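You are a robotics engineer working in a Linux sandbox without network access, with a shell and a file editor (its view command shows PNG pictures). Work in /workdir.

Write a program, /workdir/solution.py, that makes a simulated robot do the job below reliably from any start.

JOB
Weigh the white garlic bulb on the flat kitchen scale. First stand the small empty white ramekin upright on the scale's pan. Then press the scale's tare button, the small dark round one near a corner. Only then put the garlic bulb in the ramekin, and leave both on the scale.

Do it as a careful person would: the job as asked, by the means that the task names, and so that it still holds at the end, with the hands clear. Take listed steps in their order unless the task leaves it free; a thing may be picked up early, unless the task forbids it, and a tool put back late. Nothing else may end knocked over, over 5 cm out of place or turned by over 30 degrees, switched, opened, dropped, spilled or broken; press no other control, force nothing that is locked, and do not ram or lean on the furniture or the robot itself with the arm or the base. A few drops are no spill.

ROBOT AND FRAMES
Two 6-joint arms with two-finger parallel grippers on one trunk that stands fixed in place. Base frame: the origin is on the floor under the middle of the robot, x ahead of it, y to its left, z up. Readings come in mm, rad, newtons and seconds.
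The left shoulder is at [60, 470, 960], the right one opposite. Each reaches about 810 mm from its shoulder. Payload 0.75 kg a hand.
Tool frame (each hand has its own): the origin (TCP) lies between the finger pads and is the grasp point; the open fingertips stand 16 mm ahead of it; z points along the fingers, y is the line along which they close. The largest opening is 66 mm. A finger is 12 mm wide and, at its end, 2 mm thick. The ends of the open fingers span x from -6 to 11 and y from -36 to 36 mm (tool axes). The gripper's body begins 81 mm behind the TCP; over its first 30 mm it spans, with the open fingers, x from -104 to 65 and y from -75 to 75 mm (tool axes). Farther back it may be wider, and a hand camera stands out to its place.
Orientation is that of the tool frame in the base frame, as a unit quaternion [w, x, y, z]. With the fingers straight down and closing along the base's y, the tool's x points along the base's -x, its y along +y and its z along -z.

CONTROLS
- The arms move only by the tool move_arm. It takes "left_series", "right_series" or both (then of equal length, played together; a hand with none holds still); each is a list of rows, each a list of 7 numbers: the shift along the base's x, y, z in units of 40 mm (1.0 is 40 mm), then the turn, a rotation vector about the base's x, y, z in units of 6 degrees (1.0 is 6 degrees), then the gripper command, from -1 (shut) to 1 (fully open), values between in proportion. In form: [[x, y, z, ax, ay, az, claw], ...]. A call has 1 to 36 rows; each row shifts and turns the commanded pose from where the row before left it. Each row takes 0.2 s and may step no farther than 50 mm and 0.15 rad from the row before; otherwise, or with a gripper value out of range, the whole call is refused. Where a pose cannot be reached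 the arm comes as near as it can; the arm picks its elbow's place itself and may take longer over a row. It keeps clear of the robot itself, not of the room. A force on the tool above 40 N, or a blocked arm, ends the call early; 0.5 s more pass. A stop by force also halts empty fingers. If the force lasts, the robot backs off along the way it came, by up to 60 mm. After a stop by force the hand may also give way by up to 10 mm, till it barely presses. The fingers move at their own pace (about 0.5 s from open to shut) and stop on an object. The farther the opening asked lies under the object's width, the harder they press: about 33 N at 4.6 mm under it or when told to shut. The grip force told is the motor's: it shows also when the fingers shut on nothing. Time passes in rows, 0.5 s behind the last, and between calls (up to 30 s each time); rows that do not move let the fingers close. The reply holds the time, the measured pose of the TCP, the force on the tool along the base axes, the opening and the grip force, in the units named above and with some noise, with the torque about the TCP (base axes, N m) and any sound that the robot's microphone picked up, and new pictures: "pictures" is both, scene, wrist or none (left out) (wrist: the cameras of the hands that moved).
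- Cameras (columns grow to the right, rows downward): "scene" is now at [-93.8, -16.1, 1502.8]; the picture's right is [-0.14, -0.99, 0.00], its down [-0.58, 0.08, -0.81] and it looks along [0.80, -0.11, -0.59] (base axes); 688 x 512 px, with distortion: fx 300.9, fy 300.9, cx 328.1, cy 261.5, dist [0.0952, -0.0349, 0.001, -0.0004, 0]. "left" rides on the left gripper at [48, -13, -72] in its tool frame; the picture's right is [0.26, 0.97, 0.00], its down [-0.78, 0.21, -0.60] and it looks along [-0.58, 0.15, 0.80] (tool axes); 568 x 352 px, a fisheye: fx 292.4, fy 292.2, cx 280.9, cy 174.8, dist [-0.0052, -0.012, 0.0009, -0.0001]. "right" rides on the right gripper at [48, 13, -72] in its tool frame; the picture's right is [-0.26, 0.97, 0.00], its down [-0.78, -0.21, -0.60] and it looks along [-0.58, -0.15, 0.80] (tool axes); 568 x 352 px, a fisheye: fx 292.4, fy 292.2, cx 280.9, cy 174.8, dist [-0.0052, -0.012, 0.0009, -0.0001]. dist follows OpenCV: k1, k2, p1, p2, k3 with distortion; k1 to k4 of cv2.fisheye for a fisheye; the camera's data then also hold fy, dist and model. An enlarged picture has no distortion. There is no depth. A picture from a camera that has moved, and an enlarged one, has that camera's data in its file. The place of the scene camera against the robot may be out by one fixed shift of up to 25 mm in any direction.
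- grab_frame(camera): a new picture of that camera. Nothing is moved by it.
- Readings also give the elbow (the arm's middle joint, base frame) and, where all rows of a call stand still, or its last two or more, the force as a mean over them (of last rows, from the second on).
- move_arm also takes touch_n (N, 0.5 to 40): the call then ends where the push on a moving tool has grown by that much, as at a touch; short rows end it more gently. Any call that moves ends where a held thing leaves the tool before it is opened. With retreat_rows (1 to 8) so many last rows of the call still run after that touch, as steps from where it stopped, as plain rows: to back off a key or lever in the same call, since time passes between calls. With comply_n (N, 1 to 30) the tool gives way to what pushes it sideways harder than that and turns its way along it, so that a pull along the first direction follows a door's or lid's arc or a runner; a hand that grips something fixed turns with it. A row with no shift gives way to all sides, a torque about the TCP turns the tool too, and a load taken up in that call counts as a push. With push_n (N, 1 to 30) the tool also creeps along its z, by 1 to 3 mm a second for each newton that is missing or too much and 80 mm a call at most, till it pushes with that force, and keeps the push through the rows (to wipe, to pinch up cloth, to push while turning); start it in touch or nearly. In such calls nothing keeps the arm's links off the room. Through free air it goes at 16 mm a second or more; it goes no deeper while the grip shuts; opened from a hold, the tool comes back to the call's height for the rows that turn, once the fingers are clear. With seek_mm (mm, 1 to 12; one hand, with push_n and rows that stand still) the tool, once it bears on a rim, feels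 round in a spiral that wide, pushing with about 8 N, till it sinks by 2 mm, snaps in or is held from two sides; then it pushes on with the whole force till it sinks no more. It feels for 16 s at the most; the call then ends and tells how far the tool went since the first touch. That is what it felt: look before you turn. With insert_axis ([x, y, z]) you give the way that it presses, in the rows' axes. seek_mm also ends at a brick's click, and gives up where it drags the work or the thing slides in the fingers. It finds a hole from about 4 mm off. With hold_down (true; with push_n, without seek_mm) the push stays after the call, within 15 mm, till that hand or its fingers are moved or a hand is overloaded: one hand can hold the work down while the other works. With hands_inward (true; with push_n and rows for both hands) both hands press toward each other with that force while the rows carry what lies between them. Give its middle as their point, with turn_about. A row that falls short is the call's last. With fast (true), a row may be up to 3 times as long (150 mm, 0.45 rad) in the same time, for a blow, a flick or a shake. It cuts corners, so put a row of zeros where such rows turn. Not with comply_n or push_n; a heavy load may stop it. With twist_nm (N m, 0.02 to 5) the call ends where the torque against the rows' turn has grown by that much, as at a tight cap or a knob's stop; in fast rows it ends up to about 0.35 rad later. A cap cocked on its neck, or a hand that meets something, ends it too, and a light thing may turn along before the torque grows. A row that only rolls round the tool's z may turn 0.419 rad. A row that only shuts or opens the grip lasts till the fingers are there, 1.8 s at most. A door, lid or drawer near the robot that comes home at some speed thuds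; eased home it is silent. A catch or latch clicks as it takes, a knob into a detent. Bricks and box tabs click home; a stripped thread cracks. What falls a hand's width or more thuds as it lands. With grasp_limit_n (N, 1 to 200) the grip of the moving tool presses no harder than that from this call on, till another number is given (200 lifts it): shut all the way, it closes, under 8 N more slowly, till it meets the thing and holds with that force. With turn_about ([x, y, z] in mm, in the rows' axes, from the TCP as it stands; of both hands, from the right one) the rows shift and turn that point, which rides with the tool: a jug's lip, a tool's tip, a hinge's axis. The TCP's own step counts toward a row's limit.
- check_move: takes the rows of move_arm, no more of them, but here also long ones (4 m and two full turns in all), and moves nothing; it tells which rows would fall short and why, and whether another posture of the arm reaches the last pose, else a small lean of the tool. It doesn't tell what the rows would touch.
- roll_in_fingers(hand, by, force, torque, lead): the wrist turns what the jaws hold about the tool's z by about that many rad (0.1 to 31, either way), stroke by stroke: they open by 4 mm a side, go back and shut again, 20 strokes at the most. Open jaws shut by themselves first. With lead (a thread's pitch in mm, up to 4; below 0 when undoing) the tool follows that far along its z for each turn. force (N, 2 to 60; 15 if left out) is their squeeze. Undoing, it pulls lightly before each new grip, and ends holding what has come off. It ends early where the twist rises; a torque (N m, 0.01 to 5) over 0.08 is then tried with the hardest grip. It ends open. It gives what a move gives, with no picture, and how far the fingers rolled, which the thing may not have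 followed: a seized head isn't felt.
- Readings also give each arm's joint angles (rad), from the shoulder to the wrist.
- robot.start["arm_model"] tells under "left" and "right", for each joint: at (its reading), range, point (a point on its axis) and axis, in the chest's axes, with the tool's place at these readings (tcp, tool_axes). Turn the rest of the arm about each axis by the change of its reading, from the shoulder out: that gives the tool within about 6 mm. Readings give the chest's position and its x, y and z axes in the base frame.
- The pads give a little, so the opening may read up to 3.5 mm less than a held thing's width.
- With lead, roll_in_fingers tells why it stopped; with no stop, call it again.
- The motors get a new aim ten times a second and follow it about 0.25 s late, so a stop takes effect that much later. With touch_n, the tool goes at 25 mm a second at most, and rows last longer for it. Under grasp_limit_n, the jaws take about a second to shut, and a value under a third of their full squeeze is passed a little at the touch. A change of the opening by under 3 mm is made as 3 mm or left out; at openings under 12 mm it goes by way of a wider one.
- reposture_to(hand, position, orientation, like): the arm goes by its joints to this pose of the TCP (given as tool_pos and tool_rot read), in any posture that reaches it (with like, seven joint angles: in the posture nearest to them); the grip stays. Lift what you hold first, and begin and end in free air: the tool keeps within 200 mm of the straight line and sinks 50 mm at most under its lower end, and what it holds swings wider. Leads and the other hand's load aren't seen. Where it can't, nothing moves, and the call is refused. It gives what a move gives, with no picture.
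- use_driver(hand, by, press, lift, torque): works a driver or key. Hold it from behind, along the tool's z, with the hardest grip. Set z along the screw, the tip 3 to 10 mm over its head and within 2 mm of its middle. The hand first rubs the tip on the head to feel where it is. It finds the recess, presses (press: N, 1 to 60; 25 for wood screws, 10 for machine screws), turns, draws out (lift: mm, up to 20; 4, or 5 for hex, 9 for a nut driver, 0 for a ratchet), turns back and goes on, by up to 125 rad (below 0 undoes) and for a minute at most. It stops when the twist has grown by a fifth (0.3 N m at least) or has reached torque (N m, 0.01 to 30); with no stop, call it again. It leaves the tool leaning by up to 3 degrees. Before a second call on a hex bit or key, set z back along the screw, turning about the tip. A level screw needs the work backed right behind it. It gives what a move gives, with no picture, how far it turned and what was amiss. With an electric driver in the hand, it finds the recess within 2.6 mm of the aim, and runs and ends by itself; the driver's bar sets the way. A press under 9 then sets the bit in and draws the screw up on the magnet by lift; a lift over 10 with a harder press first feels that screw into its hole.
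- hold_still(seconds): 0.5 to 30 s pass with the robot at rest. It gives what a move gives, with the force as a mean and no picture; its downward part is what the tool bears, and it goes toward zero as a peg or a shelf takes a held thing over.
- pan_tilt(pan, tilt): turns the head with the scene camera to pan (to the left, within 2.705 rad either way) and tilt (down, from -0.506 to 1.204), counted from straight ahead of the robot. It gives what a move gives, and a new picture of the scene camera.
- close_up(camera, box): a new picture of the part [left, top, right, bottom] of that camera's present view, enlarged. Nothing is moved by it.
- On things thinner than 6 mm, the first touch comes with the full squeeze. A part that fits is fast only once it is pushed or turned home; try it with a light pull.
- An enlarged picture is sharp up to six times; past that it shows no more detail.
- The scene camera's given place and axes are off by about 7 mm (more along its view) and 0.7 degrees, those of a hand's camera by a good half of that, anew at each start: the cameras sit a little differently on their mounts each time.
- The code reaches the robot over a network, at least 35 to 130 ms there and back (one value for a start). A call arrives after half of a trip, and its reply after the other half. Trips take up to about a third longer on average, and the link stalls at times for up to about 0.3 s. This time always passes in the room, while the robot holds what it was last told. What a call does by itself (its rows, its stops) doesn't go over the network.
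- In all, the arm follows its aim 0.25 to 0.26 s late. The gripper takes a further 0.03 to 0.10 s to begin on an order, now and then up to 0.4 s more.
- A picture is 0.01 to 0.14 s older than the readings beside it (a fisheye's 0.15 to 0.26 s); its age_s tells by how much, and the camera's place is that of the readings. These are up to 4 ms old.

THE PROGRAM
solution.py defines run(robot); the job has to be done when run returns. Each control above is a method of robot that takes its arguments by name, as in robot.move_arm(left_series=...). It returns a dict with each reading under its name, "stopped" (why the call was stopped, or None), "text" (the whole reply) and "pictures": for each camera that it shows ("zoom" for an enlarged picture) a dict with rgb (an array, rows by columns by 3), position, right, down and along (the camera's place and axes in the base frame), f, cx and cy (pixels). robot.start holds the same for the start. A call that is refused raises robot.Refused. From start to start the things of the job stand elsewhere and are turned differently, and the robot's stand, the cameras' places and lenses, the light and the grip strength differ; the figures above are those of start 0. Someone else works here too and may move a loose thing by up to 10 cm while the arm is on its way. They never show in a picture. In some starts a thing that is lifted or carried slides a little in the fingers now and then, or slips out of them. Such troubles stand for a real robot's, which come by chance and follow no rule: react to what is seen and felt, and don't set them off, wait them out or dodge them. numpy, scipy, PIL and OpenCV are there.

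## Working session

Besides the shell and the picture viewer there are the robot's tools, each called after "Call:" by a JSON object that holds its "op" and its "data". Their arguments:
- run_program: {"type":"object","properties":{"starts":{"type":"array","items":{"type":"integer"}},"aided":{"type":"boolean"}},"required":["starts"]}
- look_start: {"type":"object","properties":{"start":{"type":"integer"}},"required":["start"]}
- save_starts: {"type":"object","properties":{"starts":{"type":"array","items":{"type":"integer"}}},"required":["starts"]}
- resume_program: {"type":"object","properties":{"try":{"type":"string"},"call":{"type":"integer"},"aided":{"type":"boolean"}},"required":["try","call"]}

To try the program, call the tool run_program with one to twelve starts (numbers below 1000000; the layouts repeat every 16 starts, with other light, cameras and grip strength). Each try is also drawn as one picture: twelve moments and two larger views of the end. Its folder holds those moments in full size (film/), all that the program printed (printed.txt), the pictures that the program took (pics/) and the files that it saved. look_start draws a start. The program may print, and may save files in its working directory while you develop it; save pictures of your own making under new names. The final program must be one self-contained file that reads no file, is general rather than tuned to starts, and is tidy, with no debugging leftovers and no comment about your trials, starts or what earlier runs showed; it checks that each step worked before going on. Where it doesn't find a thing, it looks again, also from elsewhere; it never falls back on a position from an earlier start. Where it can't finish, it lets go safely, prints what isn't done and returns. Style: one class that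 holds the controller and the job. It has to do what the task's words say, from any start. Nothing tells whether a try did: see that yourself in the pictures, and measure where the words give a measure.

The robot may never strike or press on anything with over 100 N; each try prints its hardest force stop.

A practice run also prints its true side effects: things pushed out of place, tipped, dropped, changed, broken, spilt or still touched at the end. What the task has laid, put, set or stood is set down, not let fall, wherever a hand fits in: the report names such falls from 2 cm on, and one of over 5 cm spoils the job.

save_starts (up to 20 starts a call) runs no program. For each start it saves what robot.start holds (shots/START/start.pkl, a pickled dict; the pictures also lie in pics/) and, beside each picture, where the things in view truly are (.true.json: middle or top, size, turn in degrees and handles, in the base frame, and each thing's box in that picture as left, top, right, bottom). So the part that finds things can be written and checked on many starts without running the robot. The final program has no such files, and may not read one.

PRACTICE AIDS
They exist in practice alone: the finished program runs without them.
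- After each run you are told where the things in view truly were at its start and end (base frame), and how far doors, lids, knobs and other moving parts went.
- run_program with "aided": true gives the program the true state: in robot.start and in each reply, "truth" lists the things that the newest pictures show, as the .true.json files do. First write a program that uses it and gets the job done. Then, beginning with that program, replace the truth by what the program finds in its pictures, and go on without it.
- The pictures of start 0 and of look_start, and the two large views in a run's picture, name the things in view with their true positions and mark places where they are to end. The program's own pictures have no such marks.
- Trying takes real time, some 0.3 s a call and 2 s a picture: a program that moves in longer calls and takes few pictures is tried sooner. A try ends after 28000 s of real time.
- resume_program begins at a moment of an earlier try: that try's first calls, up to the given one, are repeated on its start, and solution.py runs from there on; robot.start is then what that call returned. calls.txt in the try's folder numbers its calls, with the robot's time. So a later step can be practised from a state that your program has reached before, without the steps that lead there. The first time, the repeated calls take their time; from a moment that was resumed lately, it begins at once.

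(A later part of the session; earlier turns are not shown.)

View /workdir/dev/m1.png

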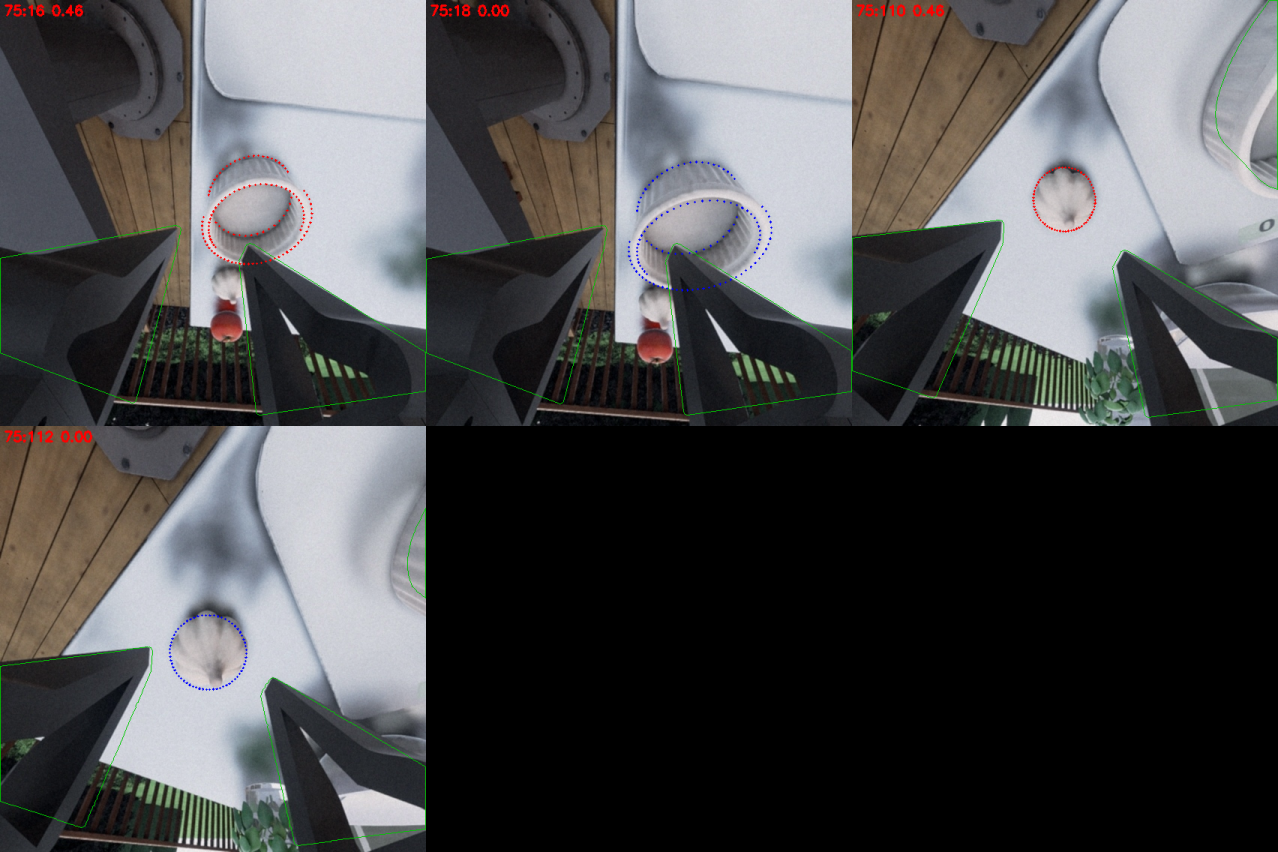

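```bash
cd /workdir && wc -l dev/part1.py dev/part2.py dev/tail.py && cat dev/build.sh && cat dev/part1.py
```

```text
  323 dev/part1.py
  703 dev/part2.py
   75 dev/tail.py
 1101 total
#!/bin/sh
cd /workdir; if [ "$1" = final ]; then cat dev/part1.py dev/part2.py > solution.py; else cat dev/part1.py dev/part2.py dev/tail.py > solution.py; fi; python3 -m py_compile solution.py
"""Weighs a garlic bulb: ramekin onto the scale, tare, garlic into the ramekin.

Things are found by laying their outlines over the sharp edges of a picture. The head camera tells
how far the job has got; a hand's camera guides each grasp and press. Lengths are in mm. The pose of
a thing is [x, y, z, lean about x, lean about y, yaw] of the middle of its foot.
"""
from functools import partial
from types import SimpleNamespace

import cv2
import numpy as np
from scipy.spatial.transform import Rotation

UP = np.array([0., 0., 1.])

RIM_RADIUS, RIM_INSIDE, RIM_HEIGHT, FOOT_RADIUS, FLOOR_HEIGHT = 44.7, 39., 46., 41.2, 7.3
GARLIC_AXES, GARLIC_MIDDLE = np.array([27.2, 27.2, 23.]), 17.5
SCALE_HALF, SCALE_HEIGHT = np.array([110., 85.]), 18.
PAN = np.array([-23., 0., SCALE_HEIGHT])
BUTTON, BUTTON_RADIUS = np.array([86., 55., 21.]), 8.7
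DISPLAY = np.array([87., 0., SCALE_HEIGHT])


# ---------------------------------------------------------------- geometry

def length(v):
    return np.linalg.norm(v, axis=-1)


def unit(v):
    return v / length(v)[..., None]


def turned(rotation_vector):
    return Rotation.from_rotvec(rotation_vector).as_matrix()


def turn_between(a, b):
    return Rotation.from_matrix(b @ a.T).as_rotvec()


def pose_at(point, yaw=0.):
    return np.r_[point[:3], 0., 0., yaw]


def above(pose, height):
    """The point so high on a thing's own axis."""
    return pose[:3] + height * turned(pose[3:] * [1, 1, 0])[:, 2]


def on_scale(scale, point):
    """The place in the room of a point given in the scale's own axes."""
    return scale[:3] + point @ turned(scale[5] * UP).T


def from_scale(scale, point):
    return (point - scale[:3]) @ turned(scale[5] * UP)


def lattice(*axes):
    return np.stack(np.meshgrid(*axes, indexing='ij'), -1).reshape(-1, len(axes)).astype(float)


def span(half, step):
    return np.arange(-(half // step), half // step + 1) * step


# ---------------------------------------------------------------- outlines
# An outline gives the points and tangents of a thing's edges as seen from an eye in its own axes.

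def arc(radius, z, count, half=np.pi, middle=0.):
    a = middle + half * ((np.arange(count) + .5) / count * 2 - 1)
    return (np.stack([radius * np.cos(a), radius * np.sin(a), z + 0 * a], -1),
            np.stack([-np.sin(a), np.cos(a), 0 * a], -1))


def line(a, b, count):
    a, b = np.array(a, float), np.array(b, float)
    return a + (b - a) * ((np.arange(count) + .5) / count)[:, None], np.tile(unit(b - a), (count, 1))


def join(parts):
    return tuple(np.concatenate(part) for part in zip(*parts))


def ramekin_outline(eye):
    parts = [arc(RIM_RADIUS, RIM_HEIGHT, 44, 2.2, np.pi), arc(RIM_INSIDE, RIM_HEIGHT, 40, 1.9)]
    for (points, tangents), inner in ((arc(FOOT_RADIUS, 1., 24, 1.15), False),
                                      (arc(RIM_INSIDE, FLOOR_HEIGHT, 36), True)):
        through_rim = points + (eye - points) * (RIM_HEIGHT - points[:, 2:]) / (eye[2] - points[:, 2:])
        radius = length(through_rim[:, :2])
        shown = radius < RIM_INSIDE - 2 if inner else radius > RIM_RADIUS + 2
        parts.append((points[shown], tangents[shown]))
    return join(parts)


def bulb_outline(half_axes, height, eye, flat=1., slant=0.):
    """An ellipsoid's outline, which may be flattened across a slanting line."""
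    sight = (eye - height * UP) / half_axes
    distance = max(length(sight), 1.1)
    across = unit(np.cross(sight, [0, 1, 0]))
    axes = np.diag([flat, 1, 1]) @ turned(slant * UP) @ [across, np.cross(unit(sight), across), unit(sight)]
    points, tangents = arc(np.sqrt(1 - distance ** -2), 1 / distance, 64)
    return height * UP + points @ axes * half_axes, unit(tangents @ axes * half_axes)


def button_outline(eye):
    points, tangents = arc(BUTTON_RADIUS, 0., 24)
    points[:, 2] = np.where(points[:, :2] @ eye[:2] > 0, -2.5, 0)
    return points, tangents


def scale_outline(eye):
    (x, y), z, bend = SCALE_HALF, SCALE_HEIGHT, 20.
    points, tangents = button_outline(eye - BUTTON)
    parts = [(points + BUTTON, tangents)]
    for a, b in lattice((1, -1), (1, -1)):
        points, tangents = arc(bend, z, 4, np.pi / 4, np.arctan2(b, a))
        parts.append((points + [a * (x - bend), b * (y - bend), 0], tangents))
    for s in (1, -1):
        parts += [line([bend - x, s * y, z], [x - bend, s * y, z], 22),
                  line([s * x, bend - y, z], [s * x, y - bend, z], 16),
                  line(DISPLAY + [12 * s, -30, 0], DISPLAY + [12 * s, 30, 0], 10),
                  line(DISPLAY + [-12, 30 * s, 0], DISPLAY + [12, 30 * s, 0], 5)]
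    return join(parts)


def finger_corners(width, side, depth):
    """The corners of one finger's end, and of its section so far behind it, in the tool's axes."""
    corners = np.array([[10.5, 0, 16], [0, 0, 16], [-0.2 * depth, 0, 16 - depth],
                        [10.5 + 0.14 * depth, 0.8 + 0.6 * depth, 16 - depth], [10.5, 0.8, 16]])
    return (corners + [0, width / 2, 0]) * [1, side, 1]


def fingers_shape(width):
    parts = []
    for side in (1, -1):
        c = finger_corners(width, side, 16)
        parts += [line(c[0], c[1], 10), line(c[1], c[2], 14), line(c[4], c[3], 14)]
    return SimpleNamespace(outline=lambda eye: join(parts), round=False, slacks=(1., .4, .2), lean=0., height=0.)


# slacks: how far an edge may lie off the outline, from the first pass of a fit to the last.
# enough: the least score that counts as seen. The pads' point `pad` (tool axes) is laid on the
# thing at `pinch` (radius, height), with the fingers `opening` apart; closed on it they are `widths` apart.
RAMEKIN = SimpleNamespace(name='ramekin', outline=ramekin_outline, round=True, slacks=(2., 1., .6), lean=.04,
                          enough=.35, radius=45., height=RIM_HEIGHT, pinch=(41., 31.),
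                          pad=np.array([4., 0., 6.]), opening=38., widths=(.8, 12.), squeeze=200., clearance=30.)
GARLIC = SimpleNamespace(name='garlic', outline=partial(bulb_outline, GARLIC_AXES, GARLIC_MIDDLE), round=True,
                         slacks=(2., 1.3), lean=0., enough=.38, radius=28., height=51., pinch=(0., GARLIC_MIDDLE),
                         pad=np.array([4.5, 0., 10.]), opening=66., widths=(40., 61.), squeeze=18., clearance=22.)
FALLEN_GARLICS = [SimpleNamespace(**dict(vars(GARLIC), slacks=(3., 1.8), pinch=(0., 22.), widths=(32., 61.),
                                         outline=partial(bulb_outline, 27.2, 24., flat=flat, slant=np.radians(slant))))
                  for flat, slant in ((1., 0), (.76, 0), (.76, 45), (.76, 90), (.76, 135))]
TARE = SimpleNamespace(name='tare button', outline=button_outline, round=True, slacks=(1.5, .7, .4), lean=0.,
                       enough=.55, height=0., pinch=(0., 0.), pad=np.array([9., 0., 16.]), opening=0.)
SCALE = SimpleNamespace(name='scale', outline=scale_outline, round=False, slacks=(4., 2., 1.), lean=0.,
                        enough=.47, height=BUTTON[2])


# ---------------------------------------------------------------- pictures

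def blur(image, sigma):
    return cv2.GaussianBlur(image, (0, 0), sigma)


def gradients(image, sigma):
    image = blur(image, sigma)
    return cv2.Sobel(image, cv2.CV_32F, 1, 0, scale=1 / 8), cv2.Sobel(image, cv2.CV_32F, 0, 1, scale=1 / 8)


def make_view(picture, point, detail=2., white=.55):
    """An undistorted picture with its sharp edges; shadows and blurred reflections are left out.

    It is shrunk to at most `detail` pixels a mm at the point, which calms the grain.
    An edge's direction is kept as a doubled angle, so that light on dark counts like dark on light.
    `white` is how light a white thing is at least, as a share of the picture's lighter parts.
    """
    size = min(detail * (point[:3] - picture['position']) @ picture['along'] / picture['f'], 1.)
    rgb = cv2.resize(picture['rgb'].astype(np.float32) / 255, None, fx=size, fy=size, interpolation=cv2.INTER_AREA)
    lab = cv2.cvtColor(rgb, cv2.COLOR_RGB2LAB)
    weighted = lab * np.float32([1, 1.5, 1.5])
    (gx, gy), (wx, wy) = gradients(weighted, .9), gradients(weighted, 3.)
    fine, wide = np.sqrt((gx * gx + gy * gy).sum(2)), np.sqrt((wx * wx + wy * wy).sum(2))
    noise = np.percentile(fine, 25) + .05
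    sharp = np.maximum(fine - wide - .7 * noise, 0) ** 2
    strength = sharp / (sharp + (1.5 * noise) ** 2)
    edges = np.dstack([(gx * gx - gy * gy).sum(2), 2 * (gx * gy).sum(2)])
    edges *= (strength / (fine ** 2 + 1e-9))[..., None]
    return SimpleNamespace(
        eye=np.array(picture['position'], float), f=picture['f'] * size,
        axes=np.array([picture['right'], picture['down'], picture['along']], float),
        centre=(np.array([picture['cx'], picture['cy']]) + .5) * size - .5, lab=lab, edges=edges,
        open=np.ones(fine.shape, np.float32), white=white * np.percentile(lab[..., 0], 70))


def project(view, points):
    seen = (points - view.eye) @ view.axes.T
    return view.centre + view.f * seen[..., :2] / np.maximum(seen[..., 2:], 1.)


def unproject(view, pixels, z):
    rays = np.c_[(pixels - view.centre) / view.f, np.ones(len(pixels))] @ view.axes
    return view.eye + rays * (z - view.eye[2]) / np.minimum(rays[:, 2:], -.05)


def pixels_per_mm(view, point):
    return view.f / max((point[:3] - view.eye) @ view.axes[2], 20.)


def sample(image, pixels):
    values = cv2.remap(image, pixels.reshape(-1, *pixels.shape[-2:]).astype(np.float32), None, cv2.INTER_LINEAR)
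    return values.reshape(pixels.shape[:-1] + image.shape[2:])


def hide(view, points, all_else=False):
    """Blanks out what a convex thing with these corners covers in the view, or all else."""
    hull = cv2.convexHull(np.clip(project(view, points), -9000, 9000).astype(np.int32))
    cover = cv2.fillConvexPoly(np.full(view.open.shape, all_else, np.uint8), hull, int(not all_else))
    hidden = cv2.polylines(cover, [hull], True, 1, 8) > 0
    view.edges[hidden] = 0
    view.open[hidden] = 0


def attitudes(view, shape, poses):
    """Rotations for the poses; a round thing always turns the same side to the eye."""
    towards = view.eye[:2] - poses[:, :2]
    yaw = np.arctan2(towards[:, 1], towards[:, 0]) if shape.round else poses[:, 5]
    return turned(poses[:, 3:] * [1, 1, 0]) @ turned(yaw[:, None] * UP)


def outline_at(view, shape, pose):
    attitude = attitudes(view, shape, pose[None])[0]
    return pose[:3] + shape.outline((view.eye - pose[:3]) @ attitude)[0] @ attitude.T


def scorer(view, shape, about, slack):
    """A function telling for poses near `about` what share of the outline lies along edges."""
    sigma = max(slack * pixels_per_mm(view, about), .5)
    field = blur(view.edges, sigma) * np.float32(np.hypot(1, sigma / 1.2))
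    eye = (view.eye - about[:3]) @ attitudes(view, shape, about[None])[0]
    points, tangents = (part.astype(np.float32) for part in shape.outline(eye))

    def score(poses):
        if len(poses) > 4000:
            return np.concatenate([score(part) for part in np.array_split(poses, len(poses) // 4000 + 1)])
        into_view = (view.axes @ attitudes(view, shape, poses)).transpose(0, 2, 1).astype(np.float32)
        p = points @ into_view + ((poses[:, None, :3] - view.eye) @ view.axes.T).astype(np.float32)
        t = tangents @ into_view
        flat = p[..., :2] / np.maximum(p[..., 2:], 1)
        tx, ty = np.moveaxis(t[..., :2] - flat * t[..., 2:], -1, 0)
        edge = sample(field, view.centre + view.f * flat)
        along = (edge[..., 0] * (ty * ty - tx * tx) - 2 * edge[..., 1] * tx * ty) / (tx * tx + ty * ty + 1e-9)
        return np.minimum(along, 1).mean(1)
    return score


def best_poses(view, shape, poses, slack, count, apart):
    scores = scorer(view, shape, np.median(poses, axis=0), slack)(poses)
    best = []
    for _ in range(count):
        best.append(poses[scores.argmax()])
        scores[length(poses[:, :3] - best[-1][:3]) < apart] = -1
    return best


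def refine(view, shape, pose, depth):
    """Improves a pose by the cross-entropy method; `depth` is its doubt along the line of sight."""
    random = np.random.default_rng(0)
    shift = shape.slacks[0]
    spread = np.diag([shift, shift, shift if depth else 0, shape.lean, shape.lean, .04 * (shape is SCALE)])
    sight = np.r_[unit(pose[:3] + shape.height / 2 * UP - view.eye), 0, 0, 0] * depth
    covariance = spread ** 2 + np.outer(sight, sight)
    for slack in shape.slacks:
        score = scorer(view, shape, pose, slack)
        for _ in range(5):
            steps = random.standard_normal((300, 6)) @ np.linalg.cholesky(covariance + 1e-12 * np.eye(6)).T
            best = steps[np.argsort(-score(pose + steps))[:25]]
            pose, covariance = pose + best.mean(0), best.T @ best / len(best)
        covariance *= 2
    shown = sample(view.open, project(view, outline_at(view, shape, pose))).mean()
    return pose, score(pose[None])[0] / max(shown, .45)


def right_colour(view, shape, pose):
    """The garlic and the ramekin must be white, the button darker than what is round it."""
    pixels = project(view, outline_at(view, shape, pose))
    inside, outside = (pixels.mean(0) + k * (pixels - pixels.mean(0)) for k in (.7, 1.4))
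    shown = sample(view.open, inside) > .9
    if not shown.any():
        return False
    light, *tint = np.median(sample(view.lab, inside)[shown], axis=0)
    if shape is TARE:
        return light < .75 * np.percentile(sample(view.lab, outside)[:, 0], 75)
    return np.hypot(*tint) < 22 and light > view.white


def fit(view, shape, poses, depth):
    """The best pose of a shape near the given poses and its score, or None if it is not there."""
    found = [refine(view, shape, pose, depth) for pose in best_poses(view, shape, poses, shape.slacks[0], 3, 7)]
    found = [(pose, score) for pose, score in found
             if score > shape.enough and length(poses[:, :3] - pose[:3]).min() < 15 and length(pose[3:5]) < .55
             and right_colour(view, shape, pose)]
    return max(found, key=lambda item: item[1], default=None)


def poses_round(pose, sideways, upward, step=2.5):
    shifts = lattice(span(sideways, step), span(sideways, step), span(upward, 2 * step))
    return pose + np.pad(shifts, ((0, 0), (0, 3)))


def scale_guesses(view, table):
    """Poses of the scale that put its button on one of the dark spots in the view."""
    size = BUTTON_RADIUS * pixels_per_mm(view, unproject(view, view.centre[None], table)[0])
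    light = view.lab[..., 0]
    dark = blur(light, 1.3 * size) - blur(light, .6 * size)
    rows, columns = np.nonzero(dark == cv2.dilate(dark, np.ones((15, 15))))
    spots = np.c_[columns, rows][np.argsort(-dark[rows, columns])[:60]]
    poses = []
    for rise, yaw in lattice(span(20, 20), np.radians(np.arange(0, 360, 3))):
        buttons = unproject(view, spots, table + rise + BUTTON[2])
        poses.append(np.c_[buttons - turned(yaw * UP) @ BUTTON, np.tile([0, 0, yaw], (len(spots), 1))])
    return np.concatenate(poses)
```

```bash
cd /workdir && sed -n 1,430p dev/part2.py
```

```text
def merit(view, shape, pose, score):
    """A garlic's plain outline fits much else, so it must also stand alone and show shading."""
    if shape is RAMEKIN:
        return score
    pixels = project(view, outline_at(view, shape, pose))
    rings = pixels.mean(0) + np.array([.2, .4, .6, .75, 1.25, 1.35, 1.45])[:, None, None] * (pixels - pixels.mean(0))
    dark, light = np.percentile(sample(view.lab[..., 0], rings[:4]), [3, 80])
    crowded = sample(length(view.edges), rings[4:]).mean()
    return score - crowded - .2 * (dark > .93 * light) - .09 * (shape is not GARLIC)


def hide_thing(view, shape, pose, mirrored=False):
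    points = outline_at(view, shape, pose)
    if mirrored:
        points = np.r_[points, points * [1, 1, -1] + 2 * pose[2] * UP]
    hide(view, points)


def table_top(view, scale):
    """A mask of the table: the hull of the large smooth patches that are about as grey as the scale."""
    lab = blur(view.lab, 1.5)
    grey = np.median(sample(lab, project(view, on_scale(scale, lattice(span(90, 15), span(70, 14), [18])))), axis=0)
    smooth = (lab[..., 0] > .5 * grey[0]) & (length(lab[..., 1:] - grey[1:]) < 11) & (blur(length(view.edges), 1) < .3)
    smooth = cv2.morphologyEx(smooth.astype(np.uint8), cv2.MORPH_OPEN, np.ones((15, 15)))
    _, labels, stats, _ = cv2.connectedComponentsWithStats(smooth, connectivity=4)
    areas = np.r_[0, stats[1:, cv2.CC_STAT_AREA]]
    patches = np.argwhere(areas[labels] >= .15 * areas.max())
    return cv2.fillConvexPoly(np.zeros_like(smooth), cv2.convexHull(patches[:, ::-1].astype(np.int32)), 1)


def over_scale(scale, points, margin=0.):
    return (np.abs(from_scale(scale, points[..., :3])[..., :2]) < SCALE_HALF + margin).all(-1)


def resting(scale, shape, poses):
    """The poses, put down on the scale or the table; the ramekin may also be propped on the scale's edge."""
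    poses = poses * [1, 1, 0, 0, 0, 0]
    poses[:, 2] = scale[2] + SCALE_HEIGHT * over_scale(scale, poses)
    if shape is not RAMEKIN:
        return poses
    edge = on_scale(scale, np.clip(from_scale(scale, poses[:, :3]), [*-SCALE_HALF, 0], [*SCALE_HALF, 0]))
    outward = (poses[:, :3] - edge) * [1, 1, 0]
    near = (1 < length(outward)) & (length(outward) < FOOT_RADIUS)
    propped, outward = poses[near], outward[near]
    slope = SCALE_HEIGHT / (FOOT_RADIUS + length(outward))
    propped[:, 2] += FOOT_RADIUS * slope
    propped[:, 3:] = np.cross(UP, unit(outward)) * slope[:, None]
    return np.r_[poses, propped]


def ink_width(view, scale):
    """How wide the writing on the scale's display is, in the half that the ramekin does not hide."""
    along = span(28, .5)
    points = on_scale(scale, DISPLAY + lattice(np.arange(0, 8, .5), along, [0]))
    light = sample(view.lab[..., 0], project(view, points)).reshape(-1, len(along))
    inked = along[(light < .72 * np.percentile(light, 80)).sum(0) > 2]
    return np.ptp(inked) if len(inked) else 0.


# ---------------------------------------------------------------- arms

OPEN, NARROW_RELEASE, EMPTY = 66., 62., .8
WRIST_BACK, EASY_STRETCH, FULL_STRETCH = 200., 572., 594.
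PLAY = np.radians([.08, 1., .35, .1, .2, .2])
NOT_WORTH_TURNING = np.radians([.06, .25, .4, .4, .4, .4])
PARKING = (np.array([330., 450., 1150.]), np.array([200., 650., 1180.]))
GAZES = ((450., -30.), (450., 270.), (450., -330.), (700., 0.))
HAND_BOX = [60, 0, 508, 240]
TILTS = np.radians(np.arange(10, 41, 5))
HANDOVER_COST = 15.
ZERO_INK, TWO_DIGITS_INK = (15., 35.), (35., 49.)


def make_arm(start, hand):
    """An arm's kinematics and errors.

    `lead` is how far each joint's command runs ahead of it through its friction, `twist` how the tool
    is truly turned from where it is read, and `eye_error` how far its camera is off its given place.
    """
    model, chest, axes = start['arm_model'][hand], start['chest position'], np.array(start['chest axes'])
    joints = [k for k, (low, high) in enumerate(model['range']) if high > low]
    points = chest + np.array(model['point'])[joints] @ axes
    return SimpleNamespace(
        joints=joints, at=np.array(model['at'])[joints], points=points, shoulder=points[1],
        axes=unit(np.array(model['axis'])[joints]) @ axes, tcp=chest + np.array(model['tcp']) @ axes,
        attitude=Rotation.from_matrix((np.array(model['tool_axes']) @ axes).T).as_matrix(),
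        lead=np.zeros(len(joints)), twist=np.eye(3), opening=OPEN, eye_error=None, parked=None,
        failed_attitudes=[])


def forward(arm, angles):
    """The tool's place, attitude and Jacobian at these joint angles."""
    rotation, shift, axes, points = np.eye(3), np.zeros(3), [], []
    for axis, point, angle in zip(arm.axes, arm.points, angles - arm.at):
        axes.append(rotation @ axis)
        points.append(rotation @ point + shift)
        turn = turned(axes[-1] * angle)
        rotation, shift = turn @ rotation, turn @ (shift - points[-1]) + points[-1]
    tcp = rotation @ arm.tcp + shift
    return tcp, rotation @ arm.attitude @ arm.twist, np.c_[np.cross(axes, tcp - np.array(points)), axes].T


def reach(arm, point, attitude):
    """The line from the shoulder to the wrist."""
    return point - WRIST_BACK * attitude @ arm.twist[2] - arm.shoulder


def inverse(arm, point, attitude, angles):
    """Joint angles near the given ones for this pose; the tool leans if the arm would be overstretched."""
    for _ in range(3):
        wrist = reach(arm, point, attitude)
        excess = max(length(wrist) - FULL_STRETCH, 0)
        attitude = turned(np.cross(attitude[:, 2], unit(wrist)) * excess / WRIST_BACK) @ attitude
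    for _ in range(20):
        tcp, rotation, jacobian = forward(arm, angles)
        step = np.linalg.lstsq(jacobian, np.r_[point - tcp, turn_between(rotation, attitude)], rcond=None)[0]
        angles = angles + np.clip(step, -.1, .1)
        if np.abs(step).max() < 1e-5:
            break
    return angles


def leaning(yaw, tilt):
    """Fingers down, leaning by `tilt` towards the bearing `yaw`, and closing level."""
    return turned(yaw * UP) @ turned([0, np.pi - tilt, 0])


def grasp_point(shape, pose, attitude, side):
    radius, height = shape.pinch
    return above(pose, height) + side * radius * attitude[:, 1] - attitude @ shape.pad


def hand_points(opening):
    """Points on the outside of the fingers, the gripper's body and its camera, in the tool's axes."""
    fingers = [finger_corners(opening, side, depth)[2:4] for side in (1, -1) for depth in (0, 15, 30, 45, 60)]
    return np.concatenate(fingers + [lattice((-30, 30), span(75, 37.5), [-81]),
                                     lattice((-104, 65), span(30, 30), [-81, -111]),
                                     lattice((38, 60), span(25, 25), [-62])])


def post_gaps(points, posts):
    """How far each point is from each upright post (x, y, radius, top), sideways and upward."""
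    return length(points[:, None, :2] - posts[:, :2]) - posts[:, 2], points[:, None, 2] - posts[:, 3]


def best_stance(arm, shape, pose, tilt, side, posts):
    """The cost and attitude of the best way to hold a thing at this pose, clear of the posts."""
    bearing = np.arctan2(*(pose[:2] - arm.shoulder[:2])[::-1])
    posts = posts[(length(posts[:, :2] - pose[:2]) < 260) & (posts[:, 3] > pose[2] + 4)]
    points = hand_points(shape.opening)
    best = (np.inf, None)
    for swing in np.radians(span(75, 15)):
        attitude = leaning(bearing + swing, tilt)
        tcp = grasp_point(shape, pose, attitude, side)
        stretch = length(reach(arm, tcp + 22 * UP, attitude))
        if 250 < stretch < EASY_STRETCH:
            gap = np.maximum(*post_gaps(tcp + points @ attitude.T, posts)).min(initial=99)
            cost = max(25 - gap, 0) ** 2 / 10 + 75 * tilt ** 3 + 4 * swing ** 2 + max(stretch - 540, 0) / 8
            cost += 6 * sum(length(turn_between(attitude, failed)) < .2 for failed in arm.failed_attitudes)
            best = min(best, (cost, attitude), key=lambda item: item[0])
    return best


def carrying_path(load, start, goal, first, last, table, posts):
    """Tool poses that take a held thing from start to above goal, no higher than the things between ask."""
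    shares = np.linspace(0, 1, int(length(goal[:2] - start[:2]) / 20) + 2)[:, None]
    places = (start[:3] + shares * (goal[:3] - start[:3])) * [1, 1, 0]
    turns = turned(shares * turn_between(first, last)) @ first
    tools = np.array([grasp_point(load.shape, pose_at(place), turn, load.side) for place, turn in zip(places, turns)])
    gaps = []
    for place, tool, turn in zip(places, tools, turns):
        beside, over = post_gaps(np.r_[[place], tool + hand_points(load.shape.opening) @ turn.T], posts)
        beside[0] -= load.shape.radius
        gaps.append((beside, over))
    margin = np.clip(np.minimum(gaps[0][0], gaps[-1][0]) - 2, 3, 20)
    needs = [np.max(-over[beside < margin], initial=table) for beside, over in gaps]
    needs[0], needs[-1] = max(needs[0], start[2]), max(needs[-1], goal[2])
    tools[:, 2] += (np.array(needs) - 1.2 * length(places[:, None] - places)).max(1) + load.shape.clearance
    return list(zip(tools, turns))


# ---------------------------------------------------------------- the job

class GarlicWeigher:
    """Looks, does the next step that is still open, and looks again until the job is seen to be done.

    A step that goes wrong raises RuntimeError; the hand then lets go and the next look decides.
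    """

    def __init__(self, robot):
        self.robot = robot
        self.state = dict(robot.start)
        self.arms = {hand: make_arm(robot.start, hand) for hand in ('left', 'right')}
        self.head = robot.start['pictures']['scene']
        self.gaze = None
        self.table = float(robot.start['chest position'][2]) - 60.
        self.scene = None
        self.busy = None
        self.load = None
        self.shift = np.zeros(3)
        self.presses, self.tared = 0, False
        self.failures = 0
        self.open_step = 'finding the things'

    # ------------------------------------------------------------ moving

    def tool(self, hand):
        w, x, y, z = self.state[hand + '_tool_rot']
        attitude = Rotation.from_quat([x, y, z, w]).as_matrix() @ self.arms[hand].twist
        return np.array(self.state[hand + '_tool_pos'], float), attitude

    def width(self, hand):
        return self.state[hand + '_width']

    def send(self, hand, rows, **options):
        claw = 2 * self.arms[hand].opening / OPEN - 1
        for first in range(0, len(rows), 36):
            series = [[*map(float, row), float(claw)] for row in rows[first:first + 36]]
            self.state.update(self.robot.move_arm(**{hand + '_series': series}, **options))
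            if self.state['stopped']:
                self.arms[hand].lead[:] = 0
                raise RuntimeError(f"the {hand} arm was stopped: {self.state['stopped']}")

    def set_fingers(self, hand, opening, **options):
        self.arms[hand].opening = float(np.clip(opening, 0, OPEN))
        self.send(hand, np.zeros((1, 6)), **options)

    def wait(self, hand):
        self.send(hand, np.zeros((3, 6)))

    def move(self, hand, *path, step=25.):
        """Goes straight from pose to pose. A joint that turns round is first led through its friction."""
        arm = self.arms[hand]
        arm.parked = None
        point, attitude = self.tool(hand)
        angles = inverse(arm, point, attitude, np.array(self.state[hand + '_joint angles'])[arm.joints])
        aim, rows = forward(arm, angles + arm.lead), []
        for goal, goal_attitude in path:
            shift, turn = goal - point, turn_between(attitude, goal_attitude)
            count = int(max(length(shift) / step, length(turn) / .1)) + 1
            for share in np.arange(1, count + 1) / count:
                change = inverse(arm, point + share * shift, turned(share * turn) @ attitude, angles) - angles
                turns = (change * arm.lead > 0) | (np.abs(change) > NOT_WORTH_TURNING)
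                angles, arm.lead = angles + change * turns, np.where(turns, np.sign(change) * PLAY, arm.lead)
                last, aim = aim, forward(arm, angles + arm.lead)
                row = np.r_[(aim[0] - last[0]) / 40, np.degrees(turn_between(last[1], aim[1])) / 6]
                parts = int(max(length(row[:3]) / 1.2, length(row[3:]) / 1.4)) + 1
                rows += [row / parts] * parts
            point, attitude = goal, goal_attitude
        self.send(hand, rows)

    def settle(self, hand, point, attitude, tolerance=1.):
        """Moves to a pose and corrects until the readings show the tool there, best along the closing line."""
        missing = np.inf
        for _ in range(4):
            start = self.tool(hand)[0]
            self.move(hand, (point, attitude), step=12.)
            here, attitude = self.tool(hand)
            before, missing = missing, length((point - here) @ attitude / [3.5, 1.8, 3.5])
            if missing < tolerance:
                return
            if missing > max(.8 * before, 2.) and min(start[2], here[2]) > point[2] + 6:
                raise RuntimeError(f'something is in the way of the {hand} hand')

    def press_down(self, hand, force):
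        """Lowers the tool until it bears on something; returns its height."""
        for _ in range(8):
            before = self.tool(hand)[0][2]
            self.send(hand, np.zeros((6, 6)), push_n=force, insert_axis=[0, 0, -1])
            if self.tool(hand)[0][2] > before - 3:
                break
        self.arms[hand].lead[1:3] = PLAY[1:3]
        return self.tool(hand)[0][2]

    def back_off(self, hand, distance):
        """Draws the tool back; a short way is repeated until the joints' play is used up."""
        point, attitude = self.tool(hand)
        for _ in range(10):
            self.move(hand, (point - distance * attitude[:, 2], attitude), step=15.)
            if self.tool(hand)[0][2] > point[2] + 2:
                break

    def park(self, place=0):
        for hand, arm in self.arms.items():
            if arm.parked != place:
                point, attitude = self.tool(hand)
                goal = PARKING[place] * [1, np.sign(arm.shoulder[1]), 1]
                risen = point + .3 * (goal - point) + .5 * (goal[2] - point[2]) * UP
                self.move(hand, (risen, attitude), (goal, leaning(0., 0.)), step=40.)
                arm.parked = place
        self.busy = None

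    # ------------------------------------------------------------ looking with the head

    def turn_head(self, gaze):
        if gaze != self.gaze:
            x, y, z = np.r_[gaze, self.table] - self.head['position']
            reply = self.robot.pan_tilt(pan=float(np.arctan2(y, x)), tilt=float(np.arctan2(-z, np.hypot(x, y))))
            self.head, self.gaze = reply['pictures']['scene'], gaze

    def head_view(self, point, half, detail=2.):
        """An enlarged picture that shows `half` mm to each side of the point."""
        head = self.head
        x, y, depth = np.array([head['right'], head['down'], head['along']]) @ (point[:3] - head['position'])
        size = np.array(head['rgb'].shape[1::-1])
        reach = np.minimum(half * head['f'] / depth * size / size[0], size / 2)
        middle = np.clip([head['cx'], head['cy']] + head['f'] * np.array([x, y]) / depth, reach, size - reach)
        box = [int(edge) for edge in np.r_[middle - reach, middle + reach]]
        return make_view(self.robot.close_up(camera='scene', box=box)['pictures']['zoom'], point, detail)

    def find_scale(self, overview):
        """It is sought first near where it was last seen, since the ramekin may by now hide its button."""
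        guesses = best_poses(overview, SCALE, scale_guesses(overview, self.table), 3., 3, 40)
        if self.scene is not None:
            near = self.scene.scale + lattice(span(110, 5), span(110, 5), [0], [0], [0], span(.5, .07))
            guesses = best_poses(overview, SCALE, near, 3., 1, 40) + guesses
        for guess in guesses:
            pose, score = refine(self.head_view(guess, 190), SCALE, guess, 15.)
            if score > SCALE.enough:
                return pose
        return None

    def find_loose(self, overview, scene, *forms):
        """The pose and form of the ramekin, or of the garlic outside it.

        The likeliest places in the overview are checked from close up.
        """
        def without_ramekin(view):
            if scene.ramekin is not None:
                hide_thing(view, RAMEKIN, scene.ramekin)
            return view

        shape = forms[0]
        pixels = np.argwhere(table_top(overview, scene.scale)[::3, ::3])[:, ::-1] * 3
        places = resting(scene.scale, shape, np.pad(unproject(overview, pixels, self.table), ((0, 0), (0, 3))))
        guesses = best_poses(without_ramekin(overview), shape, places, 2.5, 16 if shape is GARLIC else 4, 30)
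        guesses = [refine(overview, shape, guess, 0.) for guess in guesses]
        guesses = [guess for guess in guesses if right_colour(overview, shape, guess[0])]
        for guess, _ in sorted(guesses, key=lambda guess: -merit(overview, shape, *guess))[:3]:
            view = without_ramekin(self.head_view(above(guess, 20), 130))
            places = resting(scene.scale, shape, poses_round(guess, 22, 0))
            fits = [(form, *found) for form in forms if (found := fit(view, form, places, 0.))]
            merits = [merit(view, *found) for found in fits]
            if max(merits, default=0) > .42:
                form, pose, _ = fits[np.argmax(merits)]
                return pose if length(pose[3:5]) > .13 else pose_at(pose), form
        return None, shape

    def find_in_ramekin(self, scene):
        floor = pose_at(above(scene.ramekin, FLOOR_HEIGHT))
        view = self.head_view(floor, 110)
        for height in (RIM_HEIGHT, RIM_HEIGHT - 7):
            hide(view, scene.ramekin[:3] + arc(RIM_INSIDE, height, 30)[0], all_else=True)
        return fit(view, GARLIC, poses_round(floor, 12, 0), 0.)

    def find_garlic(self, overview, scene):
        """Sets scene.garlic. A faint sight of it in the ramekin counts if nothing else explains the weight shown."""
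        inside, score = (self.tared and not scene.shows_zero and self.find_in_ramekin(scene)) or (None, 0.)
        if score < .6:
            scene.garlic, scene.garlic_form = self.find_loose(overview, scene, GARLIC, *FALLEN_GARLICS)
            beside = scene.garlic is not None and over_scale(scene.scale, scene.garlic)
            if score < .45 or beside or not scene.shows_weight:
                return
        scene.garlic, scene.garlic_form, scene.filled = inside, GARLIC, True

    def read_display(self, scene):
        ink = ink_width(self.head_view(on_scale(scene.scale, DISPLAY), 110, detail=3.), scene.scale)
        scene.shows_zero, scene.shows_weight = (low < ink <= high for low, high in (ZERO_INK, TWO_DIGITS_INK))

    def survey(self):
        """Finds the scale, the ramekin and the garlic, from other sides and with the arms elsewhere if need be."""
        scene = SimpleNamespace(scale=None, ramekin=None, garlic=None, filled=False, views=[])
        for place, gaze in [(place, gaze) for place in range(len(PARKING)) for gaze in GAZES]:
            self.park(place)
            self.turn_head(gaze)
            overview = self.head_view(np.r_[gaze, self.table], 420)
            if scene.scale is None:
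                scene.scale = self.find_scale(overview)
                if scene.scale is None:
                    continue
                self.table = scene.scale[2]
                self.read_display(scene)
            scene.views.append((overview, table_top(overview, scene.scale)))
            if scene.ramekin is None:
                scene.ramekin, _ = self.find_loose(overview, scene, RAMEKIN)
            if scene.ramekin is not None:
                self.find_garlic(overview, scene)
            if scene.garlic is not None:
                scene.clutter = self.find_clutter(scene)
                self.turn_head(GAZES[0])
                return scene
        missing = next(name for name in ('scale', 'ramekin', 'garlic') if getattr(scene, name) is None)
        raise RuntimeError(f'the {missing} is nowhere to be seen')

    def find_clutter(self, scene):
        """Posts for whatever else shows edges on the table."""
        points = []
        for view, top in scene.views:
            for shape in (SCALE, RAMEKIN, scene.garlic_form):
                hide_thing(view, shape, getattr(scene, shape.name), mirrored=True)
            busy = (blur(length(view.edges), 1) > .45) & (cv2.erode(top, np.ones((15, 15))) > 0)
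            points.append(unproject(view, np.argwhere(busy)[:, ::-1], self.table + 25)[:, :2])
        points = np.unique(np.round(np.concatenate(points) / 8), axis=0) * 8
        return np.c_[points, np.tile([3., self.table + 60], (len(points), 1))]

    def posts(self, *leave_out):
        """Everything on the table as upright posts (x, y, radius, top)."""
        scene = self.scene
        slab = on_scale(scene.scale, lattice(span(90, 22.5), span(65, 21.6), [SCALE.height]))
        posts = [scene.clutter, np.insert(slab, 2, 20., axis=1)]
        for shape in (RAMEKIN, scene.garlic_form):
            if not any(shape is other for other in leave_out):
                x, y, z = getattr(scene, shape.name)[:3]
                posts.append([[x, y, shape.radius, z + shape.height]])
        return np.concatenate(posts)

    # ------------------------------------------------------------ looking with a hand

    def hand_picture(self, hand):
        return self.robot.close_up(camera=hand, box=HAND_BOX)['pictures']['zoom']

    def calibrate(self, hand):
        """Measures how the hand's camera sits on its mount, by where it sees the open fingertips."""
        point, attitude = self.tool(hand)
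        view = make_view(self.hand_picture(hand), point, detail=5.)
        view.eye, view.axes = (view.eye - point) @ attitude, view.axes @ attitude
        fingers = fingers_shape(self.width(hand))
        shifts = np.pad(lattice(*[span(16, 2)] * 3), ((0, 0), (0, 3)))
```

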